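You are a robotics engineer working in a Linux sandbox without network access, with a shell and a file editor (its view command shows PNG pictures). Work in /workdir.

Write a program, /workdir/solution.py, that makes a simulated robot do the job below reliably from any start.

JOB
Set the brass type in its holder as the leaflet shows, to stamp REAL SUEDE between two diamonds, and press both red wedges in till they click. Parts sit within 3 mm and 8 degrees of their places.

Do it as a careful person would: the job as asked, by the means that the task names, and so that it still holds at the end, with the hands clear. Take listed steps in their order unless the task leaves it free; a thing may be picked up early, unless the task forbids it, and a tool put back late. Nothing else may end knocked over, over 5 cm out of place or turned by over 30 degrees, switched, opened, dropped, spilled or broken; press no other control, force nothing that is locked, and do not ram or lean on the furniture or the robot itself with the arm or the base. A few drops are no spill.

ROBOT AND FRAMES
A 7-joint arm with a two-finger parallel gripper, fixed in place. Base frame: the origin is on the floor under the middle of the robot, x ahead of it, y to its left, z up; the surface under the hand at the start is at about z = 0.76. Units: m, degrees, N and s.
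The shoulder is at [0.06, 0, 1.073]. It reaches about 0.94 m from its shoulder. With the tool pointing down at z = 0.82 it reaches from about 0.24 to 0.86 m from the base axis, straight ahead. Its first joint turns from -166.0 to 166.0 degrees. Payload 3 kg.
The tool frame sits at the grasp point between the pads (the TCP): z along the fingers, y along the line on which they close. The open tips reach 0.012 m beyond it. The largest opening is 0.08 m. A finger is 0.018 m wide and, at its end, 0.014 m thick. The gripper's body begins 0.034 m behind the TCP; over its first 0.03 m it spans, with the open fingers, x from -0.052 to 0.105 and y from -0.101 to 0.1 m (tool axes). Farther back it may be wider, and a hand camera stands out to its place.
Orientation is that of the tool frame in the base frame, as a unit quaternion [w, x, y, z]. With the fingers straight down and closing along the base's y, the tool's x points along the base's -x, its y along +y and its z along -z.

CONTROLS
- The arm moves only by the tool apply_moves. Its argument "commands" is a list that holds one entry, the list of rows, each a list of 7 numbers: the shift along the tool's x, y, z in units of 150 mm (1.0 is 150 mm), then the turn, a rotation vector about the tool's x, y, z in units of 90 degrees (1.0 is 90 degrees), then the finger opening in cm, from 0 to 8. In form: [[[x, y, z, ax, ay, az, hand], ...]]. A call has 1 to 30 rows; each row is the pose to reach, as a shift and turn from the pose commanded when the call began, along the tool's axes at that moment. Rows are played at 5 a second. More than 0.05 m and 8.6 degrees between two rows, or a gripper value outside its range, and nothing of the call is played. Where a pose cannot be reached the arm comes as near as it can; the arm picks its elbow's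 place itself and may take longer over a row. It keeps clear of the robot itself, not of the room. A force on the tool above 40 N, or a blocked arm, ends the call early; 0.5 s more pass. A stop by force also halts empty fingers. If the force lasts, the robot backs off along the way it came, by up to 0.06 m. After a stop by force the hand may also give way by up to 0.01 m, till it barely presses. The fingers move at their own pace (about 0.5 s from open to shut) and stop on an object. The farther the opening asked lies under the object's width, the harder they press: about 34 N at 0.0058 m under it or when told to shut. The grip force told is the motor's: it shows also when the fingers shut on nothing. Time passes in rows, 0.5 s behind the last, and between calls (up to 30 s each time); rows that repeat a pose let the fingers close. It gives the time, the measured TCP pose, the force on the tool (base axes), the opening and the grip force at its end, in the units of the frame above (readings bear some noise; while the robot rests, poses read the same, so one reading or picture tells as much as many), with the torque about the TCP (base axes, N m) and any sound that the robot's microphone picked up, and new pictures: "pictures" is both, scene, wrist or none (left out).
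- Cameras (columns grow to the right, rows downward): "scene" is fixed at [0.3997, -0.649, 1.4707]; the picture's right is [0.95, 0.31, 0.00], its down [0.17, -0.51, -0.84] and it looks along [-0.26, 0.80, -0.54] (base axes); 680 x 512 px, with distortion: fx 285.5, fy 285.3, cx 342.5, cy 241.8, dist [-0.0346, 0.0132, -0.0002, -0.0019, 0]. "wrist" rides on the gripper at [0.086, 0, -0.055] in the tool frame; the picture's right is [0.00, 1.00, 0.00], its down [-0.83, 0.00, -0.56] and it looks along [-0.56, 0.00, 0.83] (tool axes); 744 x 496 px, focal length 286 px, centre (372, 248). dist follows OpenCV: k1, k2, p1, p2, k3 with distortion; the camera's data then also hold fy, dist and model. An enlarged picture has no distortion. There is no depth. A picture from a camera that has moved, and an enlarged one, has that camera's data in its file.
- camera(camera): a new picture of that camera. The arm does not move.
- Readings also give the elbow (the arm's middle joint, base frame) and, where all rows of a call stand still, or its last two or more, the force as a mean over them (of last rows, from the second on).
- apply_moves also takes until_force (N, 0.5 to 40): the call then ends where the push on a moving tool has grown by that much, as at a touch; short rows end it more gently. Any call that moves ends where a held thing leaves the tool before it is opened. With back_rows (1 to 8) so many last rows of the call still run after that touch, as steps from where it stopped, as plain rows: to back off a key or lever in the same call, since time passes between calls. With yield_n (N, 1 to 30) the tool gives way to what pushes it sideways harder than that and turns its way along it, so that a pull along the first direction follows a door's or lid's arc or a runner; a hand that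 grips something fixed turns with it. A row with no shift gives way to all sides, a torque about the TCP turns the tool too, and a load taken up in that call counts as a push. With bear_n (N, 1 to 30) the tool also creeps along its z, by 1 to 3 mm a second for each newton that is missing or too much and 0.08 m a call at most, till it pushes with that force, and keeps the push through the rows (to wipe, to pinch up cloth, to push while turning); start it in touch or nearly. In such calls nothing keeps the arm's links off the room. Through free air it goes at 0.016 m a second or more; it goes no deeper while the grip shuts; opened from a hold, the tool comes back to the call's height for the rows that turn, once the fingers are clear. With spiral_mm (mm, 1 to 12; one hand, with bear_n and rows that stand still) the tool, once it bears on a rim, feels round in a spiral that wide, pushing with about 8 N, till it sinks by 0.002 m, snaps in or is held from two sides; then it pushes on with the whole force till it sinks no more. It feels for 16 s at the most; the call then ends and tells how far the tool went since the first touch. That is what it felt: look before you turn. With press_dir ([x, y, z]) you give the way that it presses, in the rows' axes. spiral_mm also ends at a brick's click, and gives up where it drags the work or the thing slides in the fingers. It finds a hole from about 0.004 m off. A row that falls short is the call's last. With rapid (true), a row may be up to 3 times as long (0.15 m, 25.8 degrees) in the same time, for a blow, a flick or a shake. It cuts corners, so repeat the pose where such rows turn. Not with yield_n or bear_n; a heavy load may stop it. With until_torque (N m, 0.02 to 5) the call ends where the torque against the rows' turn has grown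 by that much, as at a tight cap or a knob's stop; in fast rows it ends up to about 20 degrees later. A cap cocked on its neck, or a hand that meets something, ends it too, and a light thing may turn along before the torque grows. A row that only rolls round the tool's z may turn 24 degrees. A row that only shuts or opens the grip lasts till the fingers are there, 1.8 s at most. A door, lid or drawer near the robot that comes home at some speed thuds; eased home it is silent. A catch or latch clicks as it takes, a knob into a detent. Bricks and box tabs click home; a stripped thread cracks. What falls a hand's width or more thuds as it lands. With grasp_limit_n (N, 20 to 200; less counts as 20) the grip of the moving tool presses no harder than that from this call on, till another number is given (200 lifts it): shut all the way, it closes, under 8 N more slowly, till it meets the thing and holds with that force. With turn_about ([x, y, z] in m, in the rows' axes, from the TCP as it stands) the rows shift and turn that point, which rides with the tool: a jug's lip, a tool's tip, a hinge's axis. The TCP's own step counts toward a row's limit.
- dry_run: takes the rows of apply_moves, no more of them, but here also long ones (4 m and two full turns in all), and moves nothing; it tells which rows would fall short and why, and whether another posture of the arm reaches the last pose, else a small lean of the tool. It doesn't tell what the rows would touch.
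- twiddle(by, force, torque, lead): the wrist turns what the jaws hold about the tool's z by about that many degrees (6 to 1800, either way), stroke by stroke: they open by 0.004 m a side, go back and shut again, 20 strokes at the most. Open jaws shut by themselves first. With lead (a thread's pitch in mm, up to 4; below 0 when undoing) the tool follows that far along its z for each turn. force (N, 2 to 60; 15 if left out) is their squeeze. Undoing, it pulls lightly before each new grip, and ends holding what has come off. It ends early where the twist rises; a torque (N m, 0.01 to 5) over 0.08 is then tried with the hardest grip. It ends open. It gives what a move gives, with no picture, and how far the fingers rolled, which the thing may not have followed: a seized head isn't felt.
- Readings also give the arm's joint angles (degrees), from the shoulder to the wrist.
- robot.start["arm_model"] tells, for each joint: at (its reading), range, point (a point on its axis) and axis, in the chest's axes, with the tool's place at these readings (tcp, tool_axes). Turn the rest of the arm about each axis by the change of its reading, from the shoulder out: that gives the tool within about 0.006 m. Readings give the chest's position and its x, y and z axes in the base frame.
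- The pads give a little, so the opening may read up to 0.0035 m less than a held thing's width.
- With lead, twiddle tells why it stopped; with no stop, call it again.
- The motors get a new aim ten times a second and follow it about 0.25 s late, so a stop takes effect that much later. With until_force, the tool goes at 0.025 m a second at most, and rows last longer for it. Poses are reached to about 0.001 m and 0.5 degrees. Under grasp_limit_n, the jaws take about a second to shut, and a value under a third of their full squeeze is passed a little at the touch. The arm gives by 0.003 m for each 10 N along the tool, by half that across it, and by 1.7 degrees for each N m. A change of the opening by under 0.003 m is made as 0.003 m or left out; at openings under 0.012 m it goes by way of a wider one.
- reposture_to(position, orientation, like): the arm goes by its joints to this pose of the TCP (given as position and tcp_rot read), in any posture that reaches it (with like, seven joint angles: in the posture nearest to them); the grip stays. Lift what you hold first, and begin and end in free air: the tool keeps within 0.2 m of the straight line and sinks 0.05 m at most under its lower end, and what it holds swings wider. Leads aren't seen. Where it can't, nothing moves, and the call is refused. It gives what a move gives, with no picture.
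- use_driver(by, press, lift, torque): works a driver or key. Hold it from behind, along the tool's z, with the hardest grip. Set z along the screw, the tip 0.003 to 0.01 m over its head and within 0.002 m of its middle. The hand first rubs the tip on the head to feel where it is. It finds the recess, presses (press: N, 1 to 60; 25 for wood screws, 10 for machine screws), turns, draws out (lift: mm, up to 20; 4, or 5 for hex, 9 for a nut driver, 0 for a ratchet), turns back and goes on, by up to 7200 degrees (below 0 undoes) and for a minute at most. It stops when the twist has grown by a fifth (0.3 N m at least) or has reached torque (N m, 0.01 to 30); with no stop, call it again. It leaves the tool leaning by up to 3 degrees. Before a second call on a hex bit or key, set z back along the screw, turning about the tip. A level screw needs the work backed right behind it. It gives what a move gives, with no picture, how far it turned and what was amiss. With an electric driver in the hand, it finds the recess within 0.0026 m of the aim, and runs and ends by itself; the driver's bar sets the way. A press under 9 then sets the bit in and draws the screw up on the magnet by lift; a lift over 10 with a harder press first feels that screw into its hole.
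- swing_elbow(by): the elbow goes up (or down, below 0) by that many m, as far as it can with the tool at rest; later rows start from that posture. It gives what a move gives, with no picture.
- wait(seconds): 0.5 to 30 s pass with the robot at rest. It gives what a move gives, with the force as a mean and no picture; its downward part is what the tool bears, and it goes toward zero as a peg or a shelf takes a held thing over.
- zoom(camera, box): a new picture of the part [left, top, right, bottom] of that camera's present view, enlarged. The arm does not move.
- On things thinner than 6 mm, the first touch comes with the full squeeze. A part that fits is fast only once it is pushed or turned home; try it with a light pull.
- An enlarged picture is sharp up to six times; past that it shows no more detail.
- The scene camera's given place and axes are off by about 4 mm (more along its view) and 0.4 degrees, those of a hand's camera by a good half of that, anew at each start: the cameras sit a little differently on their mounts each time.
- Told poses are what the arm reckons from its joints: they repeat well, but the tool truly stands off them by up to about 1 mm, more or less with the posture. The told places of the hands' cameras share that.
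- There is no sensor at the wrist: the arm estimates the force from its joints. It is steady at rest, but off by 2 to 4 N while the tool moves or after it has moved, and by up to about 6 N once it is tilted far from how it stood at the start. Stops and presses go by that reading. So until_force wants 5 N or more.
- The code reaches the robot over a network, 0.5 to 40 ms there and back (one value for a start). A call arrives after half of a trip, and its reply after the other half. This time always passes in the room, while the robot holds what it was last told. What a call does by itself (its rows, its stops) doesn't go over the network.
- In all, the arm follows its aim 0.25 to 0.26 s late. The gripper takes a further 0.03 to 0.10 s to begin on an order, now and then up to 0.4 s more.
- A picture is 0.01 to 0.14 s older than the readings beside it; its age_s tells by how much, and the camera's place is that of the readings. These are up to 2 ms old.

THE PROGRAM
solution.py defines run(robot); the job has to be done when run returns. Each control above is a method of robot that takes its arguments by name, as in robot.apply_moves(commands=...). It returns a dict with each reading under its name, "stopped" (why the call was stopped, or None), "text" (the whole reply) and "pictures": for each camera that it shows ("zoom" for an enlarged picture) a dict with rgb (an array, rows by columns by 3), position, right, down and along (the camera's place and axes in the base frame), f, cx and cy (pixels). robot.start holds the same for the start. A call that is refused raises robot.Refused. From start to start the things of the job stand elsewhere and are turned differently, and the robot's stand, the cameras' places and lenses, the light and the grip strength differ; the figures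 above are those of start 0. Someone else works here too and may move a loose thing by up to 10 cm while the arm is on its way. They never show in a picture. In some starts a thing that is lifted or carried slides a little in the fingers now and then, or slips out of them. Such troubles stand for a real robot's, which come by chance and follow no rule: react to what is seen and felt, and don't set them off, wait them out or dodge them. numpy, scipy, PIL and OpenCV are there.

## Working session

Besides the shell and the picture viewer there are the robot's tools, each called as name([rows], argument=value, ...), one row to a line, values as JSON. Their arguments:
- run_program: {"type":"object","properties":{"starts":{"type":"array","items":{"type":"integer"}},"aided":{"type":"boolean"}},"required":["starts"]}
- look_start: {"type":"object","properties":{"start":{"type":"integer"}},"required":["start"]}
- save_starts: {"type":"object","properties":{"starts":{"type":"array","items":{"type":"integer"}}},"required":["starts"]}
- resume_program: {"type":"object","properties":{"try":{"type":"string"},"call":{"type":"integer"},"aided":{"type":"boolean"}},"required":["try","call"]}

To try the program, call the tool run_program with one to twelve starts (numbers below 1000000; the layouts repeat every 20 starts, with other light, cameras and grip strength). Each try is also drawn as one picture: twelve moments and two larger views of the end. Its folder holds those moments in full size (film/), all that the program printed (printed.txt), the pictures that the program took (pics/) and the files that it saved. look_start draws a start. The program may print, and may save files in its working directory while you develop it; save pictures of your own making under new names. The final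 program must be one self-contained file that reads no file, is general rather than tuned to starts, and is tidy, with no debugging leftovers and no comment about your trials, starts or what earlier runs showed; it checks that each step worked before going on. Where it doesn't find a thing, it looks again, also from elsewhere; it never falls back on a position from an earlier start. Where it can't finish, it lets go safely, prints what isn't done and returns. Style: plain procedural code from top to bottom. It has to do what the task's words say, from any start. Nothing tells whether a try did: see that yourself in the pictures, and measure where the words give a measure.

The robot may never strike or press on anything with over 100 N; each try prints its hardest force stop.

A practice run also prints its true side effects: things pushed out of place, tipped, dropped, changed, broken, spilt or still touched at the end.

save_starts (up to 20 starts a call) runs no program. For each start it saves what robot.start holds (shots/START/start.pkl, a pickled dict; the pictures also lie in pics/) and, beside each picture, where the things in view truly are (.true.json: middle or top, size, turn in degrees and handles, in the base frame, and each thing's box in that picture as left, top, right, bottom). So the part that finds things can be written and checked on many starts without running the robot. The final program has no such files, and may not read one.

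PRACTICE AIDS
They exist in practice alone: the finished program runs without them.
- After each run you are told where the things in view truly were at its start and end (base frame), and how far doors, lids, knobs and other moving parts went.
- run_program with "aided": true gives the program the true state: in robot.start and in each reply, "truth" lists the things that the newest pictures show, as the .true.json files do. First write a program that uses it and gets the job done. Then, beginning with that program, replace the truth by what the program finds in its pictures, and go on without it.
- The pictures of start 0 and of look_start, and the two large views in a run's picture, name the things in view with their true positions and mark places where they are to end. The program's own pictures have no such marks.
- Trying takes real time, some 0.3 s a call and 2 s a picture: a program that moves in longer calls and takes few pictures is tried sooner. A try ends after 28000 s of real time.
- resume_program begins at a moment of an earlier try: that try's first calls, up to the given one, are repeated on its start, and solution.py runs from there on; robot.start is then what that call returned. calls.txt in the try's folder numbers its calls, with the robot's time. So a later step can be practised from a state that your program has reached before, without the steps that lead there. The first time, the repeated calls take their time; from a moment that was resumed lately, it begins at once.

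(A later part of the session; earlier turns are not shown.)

```bash
cd /workdir && cp solution.py /workdir/good_v1.py && cut -c1-200 runs/015_start13/log.txt | head -120
```

```text
  23.6  calibrate -> 0.24 [-0.09  1.18  0.51  0.56 -0.16  0.01] [361.12 475.82 769.12] -45.13 
  42.4  scan_room -> [[[374.3, -153.1, -9.0], [353.4, 5.3, 256.0], [348.7, 41.2, -9.0]]] 
  51.7  survey -> v36 n=18 wedge[285.  -36.5  10.2] y90 1.26; spacer[285.2  27.8   9.5] y174 1.34; diamond[156.6  29.6  11. ] y0 1.69; P[156.5 -35.9  11. ] y-0 1.76; E[199.4  29.9  11. ] y-0 1.78; S[1
  51.7  set_piece ==== 0 wedge
  56.3    inspect -> v36 wedge[-154.6  -35.    10.2] y90 1.24 
  65.0    pick -> True set [-154.6  -37.    23.8] y45 p0 cost 1.1 open 26 w15.4 
  68.6    check_grip -> v38 True 0.83 [-1.17 -0.02 12.5 ] pitch -0.3 
  68.6    refit_holder -> True 0.76 [0. 0. 0.] -45.02 
  73.6    let_go [80.2  0.4 38.1] y-45 p-0 F[0.1, -0.2, 4.5]
  76.5    sits_in_place -> v40 True 0.79 [0.   0.2  1.46] 
  85.2    note_reading -> None | snap | F[-5.0, -5.2, 15.8] w0.0 [84.5  0.6 47. ] 
  87.7    press_wedge -> True 
  87.7  set_piece ==== 1 diamond
  89.0    inspect -> v41 diamond[155.1  30.7  11. ] y-0 1.82 
  97.3    pick -> True set [159.1  30.7  23.8] y-45 p-0 cost 1.1 open 26 w15.4 
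 103.1    check_grip -> v43 True 0.71 [ 4.01  0.01 11.86] pitch -0.1 
 103.1    refit_holder -> True 0.71 [ 0.78 -0.4   0.02] -44.88 
 109.2    let_go [63.1  0.7 37.1] y135 p-0 F[-0.6, 0.7, 0.5]
 112.3    sits_in_place -> v45 True 0.85 [-0.06  0.57 -0.06] 
 112.3  set_piece ==== 2 R
 114.1    inspect -> v46 R[ 198.6 -101.2   11. ] y-0 1.74 
 123.1    pick -> True set [ 194.6 -101.2   23.8] y135 p0 cost 1.1 open 26 w15.4 
 125.5    check_grip -> v48 True 0.63 [ 2.72 -0.05 13.44] pitch -0.2 
 125.5    refit_holder -> True 0.73 [ 0.83 -0.06 -0.25] -45.08 
 125.5    insert -> False 
 128.8    check_grip -> v50 True 0.64 [ 2.64 -0.05 13.5 ] pitch -0.2 
 132.8    let_go [-61.4 -86.4  24.8] y135 p-0 F[0.4, -0.6, 0.5]
 136.3    park -> True R[-59.5 -86.9  11.1] y-0 0.00 
 137.1    inspect -> v52 R[-58.9 -86.7  11. ] y-0 1.70 
 145.4    pick -> True set [-62.9 -86.7  23.8] y135 p-0 cost 1.1 open 26 w15.4 
 147.9    check_grip -> v54 True 0.68 [ 4.57 -0.01 13.19] pitch -0.7 
 147.9    refit_holder -> True 0.71 [ 0.69 -0.06 -0.27] -45.07 
 154.2    let_go [50.6  0.8 39.1] y135 p-1 F[-0.1, -0.3, 0.6]
 157.1    sits_in_place -> v56 True 0.78 [-0.1   0.15 -0.16] 
 157.1  set_piece ==== 3 E
 159.9    inspect -> v57 E[-197.7 -101.5   11. ] y0 1.72 
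 169.0    pick -> True set [-201.7 -101.5   23.8] y135 p-0 cost 1.1 open 26 w15.4 
 173.1    check_grip -> v59 True 0.66 [ 3.85 -0.02 12.66] pitch -0.4 
 173.1    refit_holder -> True 0.75 [ 0.71 -0.19 -0.08] -45.07 
 179.4    let_go [38.6  0.2 38.4] y135 p-1 F[-1.0, 0.1, 0.3]
 182.5    sits_in_place -> v61 True 0.80 [-0.73  0.13  0.08] 
 182.5  set_piece ==== 4 A
 185.2    inspect -> v62 A[-284.   -35.6   11. ] y0 1.78 
 193.7    pick -> True set [-288.   -35.6   23.8] y135 p-0 cost 1.1 open 26 w15.4 
 197.8    check_grip -> v64 True 0.72 [ 4.66 -0.03 13.78] pitch 0.2 
 197.8    refit_holder -> True 0.73 [ 0.8  -0.11  0.36] -45.05 
 204.1    let_go [25.   0.3 39. ] y135 p0 F[0.3, 0.1, 0.7]
 206.8    sits_in_place -> v66 True 0.79 [-0.91  0.06 -0.2 ] 
 206.8  set_piece ==== 5 L
 210.1    inspect -> v67 L[-155.3   30.3   11. ] y0 1.82 
 218.3    pick -> True move [-155.3   30.3   23.5] y45 p0 cost 7.3 open 22 w11.5 
 220.9    check_grip -> v69 True 0.71 [-0.28  0.04 13.35] pitch -0.4 
 224.9    let_go [-59.7 -86.   24. ] y90 p-0 F[0.3, -1.2, 1.6]
 228.2    park -> True L[-59.5 -86.8  10.5] y45 0.00 
 231.3    inspect -> v71 L[-60.8 -86.1  11. ] y45 1.68 
 239.6    pick -> True set [-63.6 -89.   23.8] y0 p-0 cost 1.1 open 26 w15.4 
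 241.5    check_grip -> v73 True 0.70 [-4.63 -0.08 13.46] pitch 0.4 
 241.5    refit_holder -> True 0.76 [-0.68 -0.26  0.19] -45.12 
 247.8    let_go [12.5  0.7 38.5] y-45 p1 F[-0.9, -0.3, -0.5]
 250.7    sits_in_place -> v75 True 0.79 [-1.26  0.12 -0.03] 
 250.7  set_piece ==== 6 spacer
 253.8    inspect -> v76 spacer[284.7  29.9   9.5] y175 1.34 
 256.6    inspect -> v78 spacer[286.   29.6   9.5] y175 1.33 
 259.3    inspect -> v80 spacer[285.7  30.3   9.5] y175 1.31 
 268.9    pick -> True move [284.7  30.4  22.4] y-50 p-15 cost 7.6 open 26 w15.4 
 274.4    check_grip -> v82 True 0.75 [ 4.12  0.02 12.47] pitch -15.4 
 278.4    let_go [-58.  -86.6  22.7] y0 p-15 F[0.0, -0.3, -0.1]
 281.6    park -> True spacer[-57.9 -86.7   9.2] y-134 0.00 
 282.9    inspect -> v84 spacer[-57.5 -87.2   9.5] y45 1.34 
 292.2    pick -> True set [-54.7 -84.4  23.8] y-0 p-0 cost 1.1 open 26 w15.4 
 296.6    check_grip -> v86 True 0.89 [ 4.26  0.05 14.4 ] pitch -0.4 
 296.6    refit_holder -> True 0.76 [ 2.57 -0.31 -0.1 ] -45.23 
 299.2    note_reading -> stopped in row 4: the force on the tool changed by as much as was asked; the commanded pose now lies on the row's line, as far along as the tool got | None | F[-0.8, -0.7, 0.
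 299.9    insert -> False 
 302.1    check_grip -> v88 True 0.90 [ 4.47  0.08 14.2 ] pitch -1.5 
 306.0    let_go [-65.1 -86.3  24. ] y135 p-0 F[0.4, -0.2, 0.5]
 309.3    park -> True spacer[-61.  -86.8   9.5] y0 0.00 
 310.1    inspect -> v90 spacer[-60.6 -86.7   9.5] y-180 1.33 
 319.7    pick -> True set [-64.6 -86.7  23.8] y135 p-0 cost 1.1 open 26 w15.4 
 321.4    check_grip -> v92 True 0.88 [ 4.52  0.02 14.09] pitch -0.5 
 321.4    refit_holder -> True 0.78 [ 2.1  -0.16 -0.11] -45.06 
 323.9    note_reading -> stopped in row 3: the force on the tool changed by as much as was asked; the commanded pose now lies on the row's line, as far along as the tool got | None | F[0.3, 0.5, 1.8]
 324.7    insert -> False 
 327.6    check_grip -> v94 True 0.87 [ 4.93  0.12 13.57] pitch -3.2 
 331.5    let_go [-65.6 -86.   23.6] y135 p-0 F[0.2, 0.0, 0.0]
 334.8    park -> True spacer[-60.8 -86.7   9.5] y0 0.00 
 335.7    inspect -> v96 spacer[-60.5 -86.4   9.5] y-180 1.34 
 345.3    pick -> True set [-64.5 -86.5  23.8] y135 p-0 cost 1.1 open 26 w15.4 
 347.0    check_grip -> v98 True 0.88 [ 4.93  0.03 14.07] pitch -0.7 
 347.0    refit_holder -> True 0.71 [2.81 0.33 0.06] -45.11 
 349.7    note_reading -> stopped in row 4: the force on the tool changed by as much as was asked; the commanded pose now lies on the row's line, as far along as the tool got | None | F[-0.9, 0.5, 0.2
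 350.4    insert -> False 
 352.9    check_grip -> v100 True 0.90 [ 5.18  0.1  13.78] pitch -2.0 
 356.8    let_go [-66.7 -86.5  24.2] y135 p-0 F[-0.2, 1.2, -0.7]
 360.1    park -> True spacer[-61.4 -87.3   9.3] y0 0.00 
 361.0    inspect -> v102 spacer[-61.3 -86.9   9.5] y180 1.31 
 370.6    pick -> True set [-65.3 -86.9  23.8] y135 p-0 cost 1.1 open 26 w15.4 
 372.7    check_grip -> v104 True 0.88 [ 4.01  0.02 14.98] pitch -0.7 
 372.7    refit_holder -> True 0.68 [ 2.5   0.36 -0.12] -45.14 
 375.4    note_reading -> stopped in row 4: the force on the tool changed by as much as was asked; the commanded pose now lies on the row's line, as far along as the tool got | None | F[-0.8, -1.3, 0.
 376.1    insert -> False 
 378.3    check_grip -> v106 True 0.89 [ 4.28  0.09 14.67] pitch -1.9 
 382.0    let_go [-65.1 -86.6  25. ] y135 p-0 F[0.2, -0.3, -1.1]
 385.1    park -> True spacer[-61.  -87.3   9.5] y0 0.00 
 385.9    inspect -> v108 spacer[-60.9 -87.5   9.5] y180 1.34 
 395.2    pick -> True set [-64.9 -87.5  23.8] y135 p-0 cost 1.1 open 26 w15.4 
 397.0    check_grip -> v110 True 0.83 [ 3.62  0.02 14.94] pitch -0.1 
 397.0    refit_holder -> True 0.74 [ 1.79 -0.2   0.53] -45.08 
 403.0    let_go [ 2.3  0.2 39.2] y135 p-0 F[0.2, -0.6, -0.4]
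 405.7    sits_in_place -> v112 True 0.86 [ 0.84  0.73 -0.11] 
 405.7  set_piece ==== 7 S
 408.4    inspect -> v113 S[197.9 -34.7  11. ] y0 1.73 
 416.7    pick -> True set [193.9 -34.7  23.8] y135 p-0 cost 1.0 open 26 w15.4 
 420.6    check_grip -> v115 True 0.69 [ 4.49 -0.07 12.8 ] pitch 0.2 
 420.6    refit_holder -> True 0.84 [1.92 0.1  0.  ] -45.09 
 426.6    let_go [-10.4   0.5  38.3] y134 p0 F[0.1, -0.5, -1.1]
 429.5    sits_in_place -> v117 True 0.78 [-0.34  0.16  0.23] 
 429.5  set_piece ==== 8 U
 432.2    inspect -> v118 U[-198.9  -35.7   11. ] y0 1.72 
 440.4    pick -> True set [-202.9  -35.7   23.8] y135 p-0 cost 1.1 open 26 w15.4 
```

View /workdir/runs/015_start13/film.png

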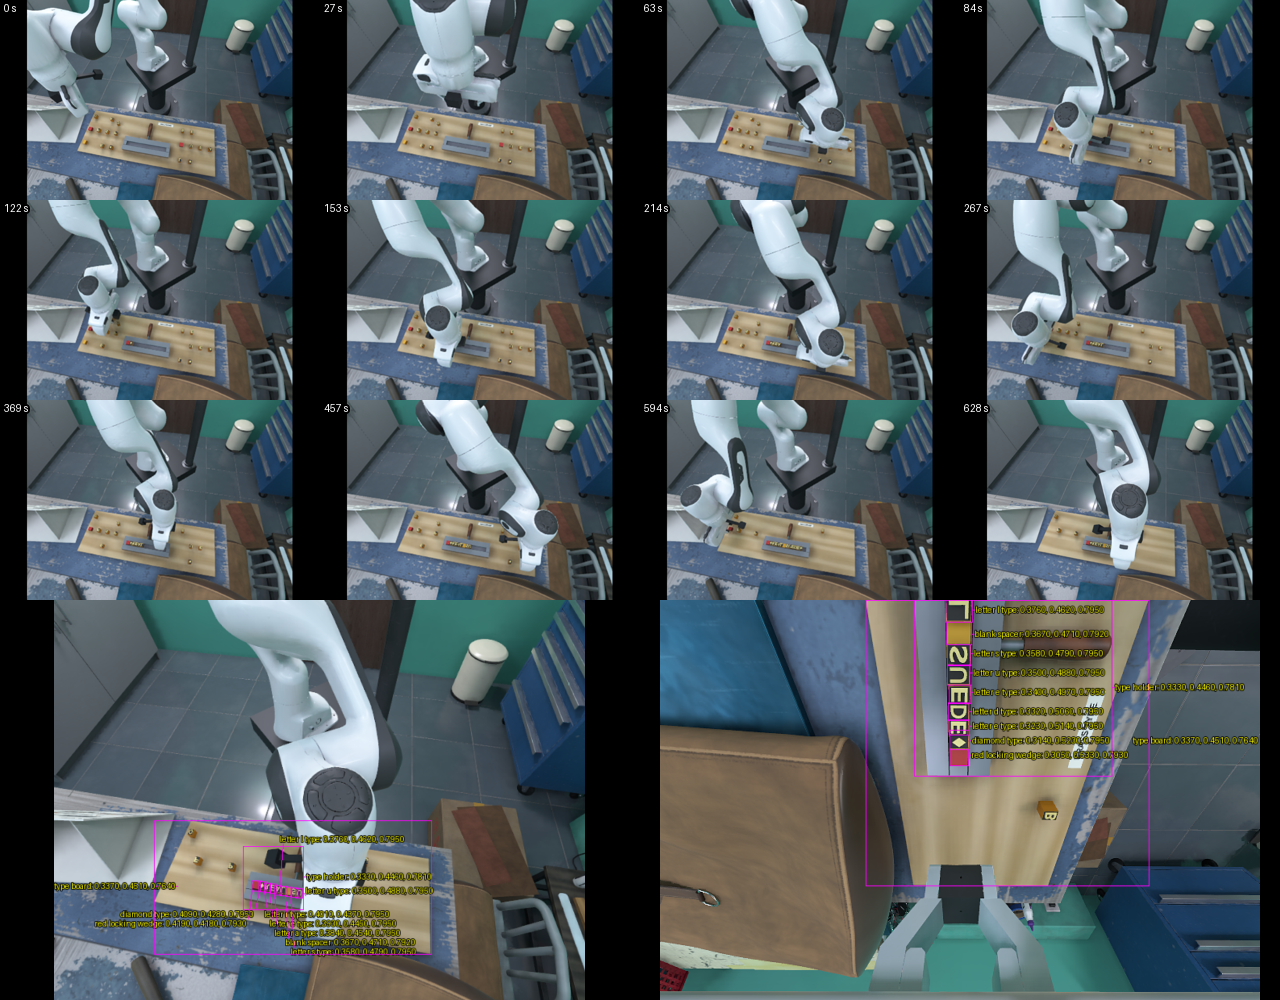

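```bash
cd /workdir && ls && wc -l src/*.py && cat build.sh
```

```text
build.sh
dev.py
e1.py
e2.py
e3.py
e4.py
glyphs.pkl
good_v1.py
lib0.py
mont.py
mounts.pkl
pics
runs
shots
solution.py
src
start0
t1.py
t10.py
t11.py
t12.py
t13.py
t14.py
t15.py
t2.py
t3.py
t4.py
t5.py
t6.py
t7.py
t8.py
t9.py
tab.py
util.py
  245 src/a_geom.py
   98 src/b_models.py
  101 src/c_robot.py
  211 src/d_site.py
  192 src/e_pieces.py
  177 src/f_plan.py
  324 src/g_job.py
   60 src/z_debug.py
 1408 total
#!/bin/bash
cd /workdir
if [ "$1" = final ]; then cat src/[a-y]_*.py > solution.py; else cat src/[a-z]_*.py > solution.py; fi
python3 -c "compile(open('solution.py').read(),'s','exec')"
```

```bash
cd /workdir && cat src/a_geom.py src/b_models.py src/c_robot.py
```

```text
"""Sets brass type in its holder to stamp REAL SUEDE between two diamonds.

Lengths are in mm and angles in degrees; only the calls to the robot use its own units.
A pose is a pair (axes, origin). The holder's frame has x along the channel to the right,
y away from the handle, and its origin under the channel's middle, on the board.
"""
from functools import lru_cache

import cv2
import numpy as np
from scipy import ndimage
from scipy.optimize import least_squares
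from scipy.spatial import ConvexHull
from scipy.spatial.transform import Rotation

X, Y, Z = np.eye(3)


# ---------------------------------------------------------------- geometry

def turn(axis, degrees):
    return Rotation.from_rotvec(np.asarray(axis, float) * degrees, degrees=True).as_matrix()


def wrap(degrees):
    return (degrees + 180) % 360 - 180


def heading(v):
    return float(np.degrees(np.arctan2(v[1], v[0])))


def unit(v):
    return v / np.maximum(np.linalg.norm(v, axis=-1, keepdims=True), 1e-9)


def to_world(pose, points):
    return np.asarray(points, float) @ pose[0].T + pose[1]


def to_local(pose, points):
    return (np.asarray(points, float) - pose[1]) @ pose[0]


def compose(outer, inner):
    return outer[0] @ inner[0], to_world(outer, inner[1])


def inverse(pose):
    return pose[0].T, -pose[1] @ pose[0]


def nudged(pose, step, axes=np.eye(3)):
    """The pose shifted by step[:3] and turned about its origin by step[3:], both along axes."""
    return turn(axes @ step[3:], 1) @ pose[0], pose[1] + axes @ step[:3]


def solid(corners):
    """A convex body: its corners, face planes, and edges with the two faces that meet there."""
    corners = np.array(corners, float)
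    planes = np.unique(ConvexHull(corners).equations.round(5) + 0.0, axis=0)
    on = np.abs(corners @ planes[:, :3].T + planes[:, 3]) < 0.02
    edges = [(a, b, *np.flatnonzero(on[a] & on[b])[:2]) for a in range(len(corners))
             for b in range(a) if (on[a] & on[b]).sum() >= 2]
    return {"corners": corners, "planes": planes, "edges": np.array(edges)}


def box(xs, ys, zs):
    return solid([(x, y, z) for x in xs for y in ys for z in zs])


def tapered(wide, deep, high, foot_high, foot_in):
    """A block about its middle, drawn in on all sides at its foot."""
    rings = ((high / 2, 0), (foot_high - high / 2, 0), (-high / 2, foot_in))
    return solid([(i * (wide / 2 - d), j * (deep / 2 - d), z)
                  for z, d in rings for i in (-1, 1) for j in (-1, 1)])


def wire(ends):
    """Bare edges, each from one of the points to the next, that hide nothing."""
    return {"corners": np.array(ends, float), "planes": np.array([[0, 0, 0, 1.0]]),
            "edges": np.array([(k, k + 1, 0, 0) for k in range(0, len(ends), 2)])}


def placed(body, pose):
    normals = body["planes"][:, :3] @ pose[0].T
    planes = np.c_[normals, body["planes"][:, 3] - normals @ pose[1]]
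    return {"corners": to_world(pose, body["corners"]), "planes": planes, "edges": body["edges"]}


def clearance(body, points):
    """How far each point is outside the body, at least; below 0 inside."""
    return (points @ body["planes"][:, :3].T + body["planes"][:, 3]).max(-1)


def hidden(bodies, eye, points):
    """Which points lie behind one of the bodies as seen from the eye."""
    out = np.zeros(len(points), bool)
    for body in bodies:
        start = body["planes"][:, :3] @ eye + body["planes"][:, 3] + 0.03
        rate = (points - eye) @ body["planes"][:, :3].T
        at = -start / np.where(np.abs(rate) < 1e-9, 1e-9, rate)
        enter = np.where(rate < 0, at, 0).max(1)
        leave = np.where(rate >= 0, at, 1).min(1)
        out |= enter < np.minimum(leave, 1)
    return out


# ---------------------------------------------------------------- pictures

def make_view(picture, mount=np.zeros(6)):
    """A picture with its camera's pose, corrected by the measured error of the camera's mount."""
    axes = Rotation.from_matrix(np.c_[picture["right"], picture["down"], picture["along"]]).as_matrix()
    told = axes, np.array(picture["position"], float) * 1000
    image = cv2.GaussianBlur(np.asarray(picture["rgb"], np.float32), (0, 0), 0.8)
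    return {"told": told, "pose": nudged(told, mount, axes), "image": image, "f": picture["f"],
            "centre": np.array([picture["cx"], picture["cy"]]) - 0.5}


def project(view, points):
    local = to_local(view["pose"], points)
    return view["centre"] + view["f"] * local[..., :2] / np.maximum(local[..., 2:], 1)


def on_level(view, pixels, z):
    """Where the rays through these pixels meet the level z."""
    flat = (np.asarray(pixels, float) - view["centre"]) / view["f"]
    rays = np.concatenate([flat, np.ones_like(flat[..., :1])], -1) @ view["pose"][0].T
    eye = view["pose"][1]
    return eye + rays * (z - eye[2]) / np.minimum(rays[..., 2:], -1e-3)


def in_picture(view, pixels, margin=0):
    size = np.array(view["image"].shape[1::-1])
    return ((pixels >= margin) & (pixels <= size - 1 - margin)).all(-1)


def pixels_per_mm(view, point):
    return view["f"] / max(to_local(view["pose"], point)[2], 1)


def sample(image, pixels):
    flat = np.asarray(pixels, np.float32).reshape(pixels.shape[0], -1, 2)
    values = cv2.remap(image, flat, None, cv2.INTER_LINEAR, borderMode=cv2.BORDER_REPLICATE)
    return values.reshape(pixels.shape[:-1] + image.shape[2:])


def plane_grid(pose, xs, ys, z=0.0):
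    return to_world(pose, np.stack([*np.meshgrid(xs, ys), np.full((len(ys), len(xs)), z)], -1))


# ---------------------------------------------------------------- fitting bodies to edges

def edge_samples(view, bodies, pose, screens, spacing):
    """Points on the visible edges of the bodies and the edges' directions, in the bodies' frame."""
    eye = to_local(pose, view["pose"][1])
    points, tangents = [np.zeros((0, 3))], [np.zeros((0, 3))]
    for body in bodies:
        facing = body["planes"][:, :3] @ eye + body["planes"][:, 3] > 0
        for a, b, left, right in body["edges"]:
            if facing[left] or facing[right]:
                ends = body["corners"][[a, b]]
                length = np.linalg.norm(np.diff(project(view, to_world(pose, ends)), axis=0))
                count = int(min(length / spacing, 600))
                points.append(ends[0] + np.outer((np.arange(count) + 0.5) / max(count, 1), ends[1] - ends[0]))
                tangents.append(np.tile(unit(ends[1] - ends[0]), (count, 1)))
    points, tangents = np.vstack(points), np.vstack(tangents)
    world = to_world(pose, points)
    seen = in_picture(view, project(view, world), 4) & ~hidden(bodies, eye, points)
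    seen &= ~hidden(screens, view["pose"][1], world)
    return points[seen], tangents[seen]


def edge_profiles(view, points, tangents, reach):
    """The contrast across each edge point, up to reach pixels either side, and its peaks."""
    pixels = project(view, points)
    along = unit(project(view, points + 0.1 * tangents) - pixels)
    normals = along[:, ::-1] * [1, -1]
    across = np.arange(-reach - 2, reach + 3)
    grid = (pixels[:, None, None] + across[:, None, None] * normals[:, None, None]
            + np.arange(-2, 3)[:, None] * along[:, None, None])
    colour = sample(view["image"], grid).mean(2)
    slope = np.linalg.norm(colour[:, 2:] - colour[:, :-2], axis=-1)
    before, here, after = slope[:, :-2], slope[:, 1:-1], slope[:, 2:]
    contrast = here / (colour[:, 2:-2].mean(-1) + 40)
    strength = np.where((here >= before) & (here > after), contrast ** 2 / (contrast ** 2 + 0.07 ** 2), 0)
    offset = across[2:-2] + np.clip(0.5 * (after - before) / np.maximum(2 * here - before - after, 1e-6), -1, 1)
    return pixels, normals, offset, strength


def fit(views, bodies, pose, spread, search=None, screens=(), axes=np.eye(3), spacing=7):
    """Moves the bodies till their edges lie on the pictures' edges.

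    spread tells how far the pose may be off in each of its six freedoms (along axes); search lists
    steps that are tried first. Returns the pose, the share of edge that was found, and the matches.
    """
    spread = np.maximum(np.array(spread, float), 1e-3)
    moved = np.zeros(6)
    share, matches = 0.0, []
    for steps in ([search] if search is not None else []) + [None, None]:
        rows = []
        for view in views:
            points, tangents = edge_samples(view, bodies, pose, screens, spacing)
            if len(points) < 6:
                continue
            world = to_world(pose, points)
            pixels, normals = edge_profiles(view, world, tangents @ pose[0].T, 0)[:2]
            slopes = np.stack([((project(view, to_world(nudged(pose, 0.01 * d, axes), points)) - pixels)
                                * normals).sum(1) * 100 for d in np.eye(6)], 1)
            rows.append((view, points, world, tangents @ pose[0].T, slopes))
        if not rows:
            return pose, 0.0, []
        slopes = np.vstack([row[4] for row in rows])
        shifts = np.zeros((1, len(slopes))) if steps is None else steps @ slopes.T
        reach = int(min(np.abs(shifts).max(), 150)) + 6
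        pixels, normals, offset, strength = (np.vstack(part) for part in zip(
            *[edge_profiles(view, world, tangents, reach) for view, _, world, tangents, _ in rows]))
        every = np.arange(len(slopes))
        step, gate = np.zeros(6), 1.5
        if steps is not None:
            grain = [np.diff(np.unique(column)).min() if np.ptp(column) else 0 for column in steps.T]
            gate = max(1.5, 0.4 * np.median(np.linalg.norm(slopes * grain, axis=1)))
            wide = np.arange(-int(2 * gate), int(2 * gate) + 1)
            soft = np.max([ndimage.shift(strength, (0, k), order=0) * np.exp(-0.5 * (k / gate) ** 2)
                           for k in wide], 0)
            index = np.clip(np.rint(shifts).astype(int) + reach, 0, 2 * reach)
            step = steps[soft[every, index].sum(1).argmax()].copy()
        for gate in (gate * 1.3, gate, 1.2, 1.0, 1.0):
            weight = strength * np.exp(-0.5 * ((offset - (slopes @ step)[:, None]) / gate) ** 2)
            best = weight.argmax(1)
            weight, found = weight[every, best], offset[every, best]
            step = np.linalg.solve(slopes.T @ (slopes * weight[:, None]) + np.diag(spread ** -2.0),
                                   slopes.T @ (weight * found) - moved / spread ** 2)
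        pose, moved, share = nudged(pose, step, axes), moved + step, float(weight.mean())
        cuts = np.cumsum([len(row[1]) for row in rows])[:-1]
        matches = list(zip([row[0] for row in rows], [row[1] for row in rows],
                           np.split(pixels + found[:, None] * normals, cuts),
                           np.split(normals, cuts), np.split(weight, cuts)))
    return pose, share, matches


def lattice(*ranges):
    """All steps that combine the six given (limit, count of steps to either side); 0 fixes a freedom."""
    values = [np.linspace(-r[0], r[0], 2 * r[1] + 1) if r else [0.0] for r in ranges]
    return np.stack(np.meshgrid(*values), -1).reshape(-1, 6)


# ---------------------------------------------------------------- shapes of the things and of the hand

BOARD_HALF, BOARD_THICK = (310.0, 105.0), 9.0
HOLDER_HALF, HOLDER_TOP, FLOOR = (105.0, 29.9), 24.0, 14.0
CHANNEL_HALF, CHAMFER = (89.6, 8.33), 1.2
HOLDER = [box((-CHANNEL_HALF[0], CHANNEL_HALF[0]), (-CHANNEL_HALF[1], CHANNEL_HALF[1]), (0, FLOOR))]
for side in (-1, 1):
    walls = [((outer, 0), (outer, HOLDER_TOP), (inner + CHAMFER, HOLDER_TOP), (inner, HOLDER_TOP - CHAMFER), (inner, 0))
             for outer, inner in zip(HOLDER_HALF, CHANNEL_HALF)]
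    HOLDER.append(solid([(side * x, y * CHANNEL_HALF[1], z) for y in (-1, 1) for x, z in walls[0]]))
    HOLDER.append(solid([(x * HOLDER_HALF[0], side * y, z) for x in (-1, 1) for y, z in walls[1]]))
HOLDER_BLOCK = box((-HOLDER_HALF[0], HOLDER_HALF[0]), (-HOLDER_HALF[1], HOLDER_HALF[1]), (0, HOLDER_TOP))
HANDLE = box((-8, 8), (-113, -HOLDER_HALF[1]), (3, 21))
BOARD = box((-BOARD_HALF[0], BOARD_HALF[0]), (-BOARD_HALF[1], BOARD_HALF[1]), (-BOARD_THICK, 0))

BENCH = box((-900, 900), (-900, 900), (-60, -BOARD_THICK))
LEAFLET_WIDE, LEAFLET_DEEP, LEAFLET_HIGH = 420.0, 196.0, 265.0

# Outlines of the mirrored letters as seen from above, in tenths of a mm; a bar begins a hole.
GLYPHS = {
    "diamond": "0,55 -40,0 0,-55 40,0",
    "A": "-6,60 -48,-60 -30,-60 -18,-27 18,-27 30,-60 48,-60 6,60 | 0,25 10,-7 -10,-7",
    "B": "-25,50 -34,40 -36,26 -31,12 -22,4 -38,-5 -45,-15 -48,-28 -45,-40 -37,-50 -21,-58 -3,-60 48,-60 48,60 "
         "6,60 -12,57 | -21,-20 -9,-11 23,-9 23,-39 -10,-39 -21,-31 | -8,35 0,39 23,40 23,11 4,11 -5,14 -11,26",
    "D": "48,60 7,60 -18,55 -35,40 -45,21 -48,0 -45,-21 -35,-40 -18,-55 7,-60 48,-60 | "
         "29,39 8,39 -5,36 -17,29 -25,16 -28,0 -25,-16 -17,-29 -5,-36 8,-39 29,-39",
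    "E": "-46,60 -46,39 19,39 19,10 -44,10 -44,-10 19,-10 19,-40 -48,-40 -48,-60 48,-60 48,60",
    "F": "-48,60 -48,40 16,40 16,13 -48,13 -48,-7 16,-7 16,-60 48,-60 48,60",
    "L": "48,60 19,60 19,-40 -48,-40 -48,-60 48,-60",
    "O": "0,60 -19,56 -35,43 -45,23 -48,0 -45,-23 -35,-43 -19,-56 0,-60 19,-56 35,-43 45,-23 48,0 45,23 35,43 "
         "19,56 | 0,40 13,37 25,24 31,0 25,-24 13,-37 0,-40 -13,-37 -25,-24 -31,0 -25,24 -13,37",
    "P": "-36,49 -45,38 -48,23 -45,10 -35,-1 -18,-9 21,-11 21,-60 48,-60 48,60 -1,60 -20,57 | "
         "21,39 21,9 -7,10 -19,19 -20,29 -13,37 -2,39",
    "R": "48,60 0,59 -13,50 -21,39 -24,23 -18,6 -8,-4 -18,-15 -48,-60 -22,-60 2,-23 10,-15 26,-11 26,-60 48,-60 | "
         "3,36 11,40 26,40 26,10 9,11 1,16 -2,27",
    "S": "-41,51 -41,26 -21,37 -3,40 14,37 19,29 9,18 -37,-5 -48,-26 -44,-41 -33,-52 -20,-58 -2,-60 24,-58 46,-49 "
         "46,-21 31,-32 12,-40 -9,-39 -20,-30 -10,-16 36,7 48,27 44,41 33,51 14,59 -14,59",
    "U": "-48,60 -48,-14 -45,-32 -35,-47 -19,-57 0,-60 19,-57 35,-47 45,-32 48,-14 48,60 28,60 28,-16 25,-28 "
         "15,-37 0,-40 -15,-37 -25,-28 -28,-16 -28,60"}
OUTLINES = {name: [np.array([point.split(",") for point in loop.split()], float) / 10 for loop in text.split("|")]
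            for name, text in GLYPHS.items()}
FACE = 12.2

# A piece's frame is at its middle, z toward its face; "type" is a piece of type that has not been read.
SIZES = {"spacer": np.array([12, 16, 19.0]), "wedge": np.array([16, 16, 20.4]), "type": np.array([12, 16, 22.0])}
SHAPES = {"spacer": [tapered(*SIZES["spacer"], 1.2, 1.2)], "wedge": [tapered(*SIZES["wedge"], 7.0, 2.0)],
          "type": [tapered(*SIZES["type"], 1.2, 1.2), box((-5.7, 5.7), (-7.7, 7.7), (10.99, 11.06))]}
for name, loops in OUTLINES.items():
    SIZES[name] = SIZES["type"]
    SHAPES[name] = SHAPES["type"] + [wire([(*end, FACE) for loop in loops
                                           for k in range(len(loop)) for end in (loop[k - 1], loop[k])])]

BOXES = {name: box((-wide / 2, wide / 2), (-deep / 2, deep / 2),
                   (-high / 2, high / 2 if name in ("spacer", "wedge") else FACE))
         for name, (wide, deep, high) in SIZES.items()}
ALIKE = {"diamond": (0, 180), "spacer": (0, 180), "wedge": (0, 90, 180, 270)}

# The row from right to left as the leaflet has it, and the middle of each piece's place in the holder.
ROW = ["wedge", "diamond"] + ["spacer" if letter == " " else letter for letter in "REAL SUEDE"] + ["diamond", "wedge"]
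PITCHES = np.array([SIZES[name][0] + (0.4 if name == "wedge" else 0.2) for name in ROW])
SLOTS = [np.array([x, 0, FLOOR + SIZES[name][2] / 2])
         for name, x in zip(ROW, PITCHES.sum() / 2 - PITCHES.cumsum() + PITCHES / 2)]

TIP, PAD_HALF = 12.0, 9.1
CAMERA = (Rotation.from_matrix([[0, -0.8269, -0.5624], [1, 0, 0], [0, -0.5624, 0.8269]]).as_matrix(),
          np.array([85.7, 0.0, -54.9]))


def pad_outline(opening):
    """The edges of the two black pads that the hand's camera sees, in the tool's frame."""
    lines = [(9.0, 9.35, -4.4), (9.0, 9.35, 8.9), (7.5, 1.5, 10.95), (7.5, 9.0, 10.95), (-8.5, 1.0, -5.4),
             (-8.5, 7.5, -5.4), (9.0, 2.0, -5.4), (9.0, 8.0, -5.4), (-7.5, 8.15, -5.4), (8.0, 8.15, -5.4)]
    return wire([(x, side * (opening / 2 + y), z) for side in (-1, 1) for x, y, z in lines])


@lru_cache(maxsize=None)
def finger_bodies(opening):
    """Both fingers as convex bodies in the tool's frame."""
    sections = (((0, -5.5), (14.5, -5.5), (0, TIP), (14.5, TIP)),
                ((7, -5.5), (15.5, -5.5), (18, -22), (26.5, -22)),
                ((11.5, -22), (26.5, -22), (11.5, -35), (26.5, -35)))
    return [solid([(x, side * (opening / 2 + y), z) for x in (-half, half) for y, z in section])
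            for side in (-1, 1) for section, half in zip(sections, (PAD_HALF, 10.5, 10.5))]


PALM = solid([(x, y, z) for y in (-103, 103) for half, z in ((20, -33.5), (32, -102)) for x in (-half, half)])
HAND = [PALM, box((-53, -28), (-22, 22), (-82, -41)),
        solid([(x, y, z) for y in (-14, 14) for x, z in ((92, -46), (109, -68), (88, -83), (72, -61))]),
        solid([(x, y, z) for y in (-6, 6) for x, z in ((78, -66), (82, -76), (25, -88), (25, -100))]),
        box((-38, 38), (-103, 103), (-150, -100))]
HAND_POINTS = np.vstack([np.linspace(body["corners"][a], body["corners"][b], 12) for body in HAND
                         for a in range(len(body["corners"])) for b in range(a)])

SHOULDER = np.array([60, 0, 1073.0])
UPPER_ARM, FOREARM = 327.0, 440.0
WRIST_MIDDLE, WRIST_PLAY = 45.0, 155.0


# ---------------------------------------------------------------- the arm and its camera

class GiveUp(Exception):
    """The job cannot be carried on."""


def tool_axes(yaw, pitch=0.0):
    """Fingers down, the camera looking along yaw; a pitch above 0 raises the camera's side."""
    return turn(Z, yaw) @ np.diag([-1.0, 1.0, -1.0]) @ turn(Y, pitch)


def note_reading(job, reading, loaded=False):
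    """Keeps a reading. Rows count from the last aim, which is taken anew where the tool is off it."""
    w, x, y, z = reading["tcp_rot"]
    axes = Rotation.from_quat([x, y, z, w]).as_matrix()
    job["tool"] = axes, np.array(reading["position"], float) * 1000
    job["width"] = reading["width"] * 1000
    job["reading"] = reading
    off_axes, off_place = compose(inverse(job["aim"]), job["tool"])
    astray = np.linalg.norm(off_place) > 1.2 or Rotation.from_matrix(off_axes).magnitude() > np.radians(0.7)
    if reading["stopped"] or (astray and not loaded):
        job["aim"] = job["tool"]
        job["yaw"] += wrap(heading(axes[:, 1]) - 90 - job["yaw"])
        job["pitch"] = float(np.degrees(np.arctan2(axes[2, 0], -axes[2, 2])))


def stance(job):
    """Where the tool is aimed: (position, yaw, pitch)."""
    return job["aim"][1], job["yaw"], job["pitch"]


def pose_of(stop):
    return tool_axes(stop[1], stop[2]), np.asarray(stop[0], float)


def between(start, stop, pace):
    """Evenly spaced stances after start, up to stop, at most pace mm and 7.5 degrees apart."""
    first, last = np.r_[start], np.r_[stop]
    count = int(max(np.linalg.norm((last - first)[:3]) / pace, np.linalg.norm((last - first)[3:]) / 7.5)) + 1
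    return [(row[:3], row[3], row[4]) for row in np.linspace(first, last, count + 1)[1:]]


def rows_to(job, path):
    back = inverse(job["aim"])
    return [[*(shift / 150).tolist(), *(Rotation.from_matrix(axes).as_rotvec(degrees=True) / 90).tolist(),
             job["opening"] / 10] for axes, shift in (compose(back, pose_of(stop)) for stop in path)]


def follow(job, stops, pace=30, loaded=False, **options):
    """Takes the tool through the stances, pausing at each. Tells whether nothing stopped it."""
    path = []
    for start, stop in zip([stance(job)] + stops, stops):
        path += path[-1:] + between(start, stop, pace)
    for first in range(0, len(path), 30):
        part = path[first:first + 30]
        reading = job["robot"].apply_moves(commands=[rows_to(job, part)], **options)
        job["aim"], (job["yaw"], job["pitch"]) = pose_of(part[-1]), part[-1][1:]
        note_reading(job, reading, loaded or first + 30 < len(path))
        if reading["stopped"]:
            return False
    return True


def go(job, position, yaw=None, pitch=None, **options):
    stop = position, job["yaw"] if yaw is None else yaw, job["pitch"] if pitch is None else pitch
    return follow(job, [stop], **options)


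def set_fingers(job, opening, rows=3, loaded=False, **options):
    job["opening"] = opening
    reading = job["robot"].apply_moves(commands=[rows_to(job, [stance(job)] * rows)], **options)
    note_reading(job, reading, loaded)


def look(job, points=None, margin=0.0):
    """A picture from the hand: the whole view, or enlarged so that it just holds the points."""
    if points is not None:
        lens = job["lens"]
        eye = compose(job["tool"], CAMERA)
        wide = dict(lens, pose=nudged(eye, job["mount"], eye[0]))
        size = np.array(lens["image"].shape[1::-1], float)
        pixels = np.clip(project(wide, points) + 0.5, 0, size)
        span = np.ptp(pixels, axis=0) + 2 * margin * pixels_per_mm(wide, np.mean(points, 0))
        half = size / 2 * max((span / size).max(), 1 / 6)
        if half[0] < 0.48 * size[0]:
            middle = np.clip((pixels.min(0) + pixels.max(0)) / 2, half, size - half)
            reply = job["robot"].zoom(camera="wrist", box=np.r_[middle - half, middle + half].round(2).tolist())
            return make_view(reply["pictures"]["zoom"], job["mount"])
    return make_view(job["robot"].camera(camera="wrist")["pictures"]["wrist"], job["mount"])


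def tool_in(view):
    """The tool's pose when this picture was taken."""
    return compose(view["told"], inverse(CAMERA))


def screens_in(job, view):
    """The parts of the hand that hide things in this picture."""
    return [placed(body, tool_in(view)) for body in finger_bodies(round(job["width"], 1)) + [PALM]]
```

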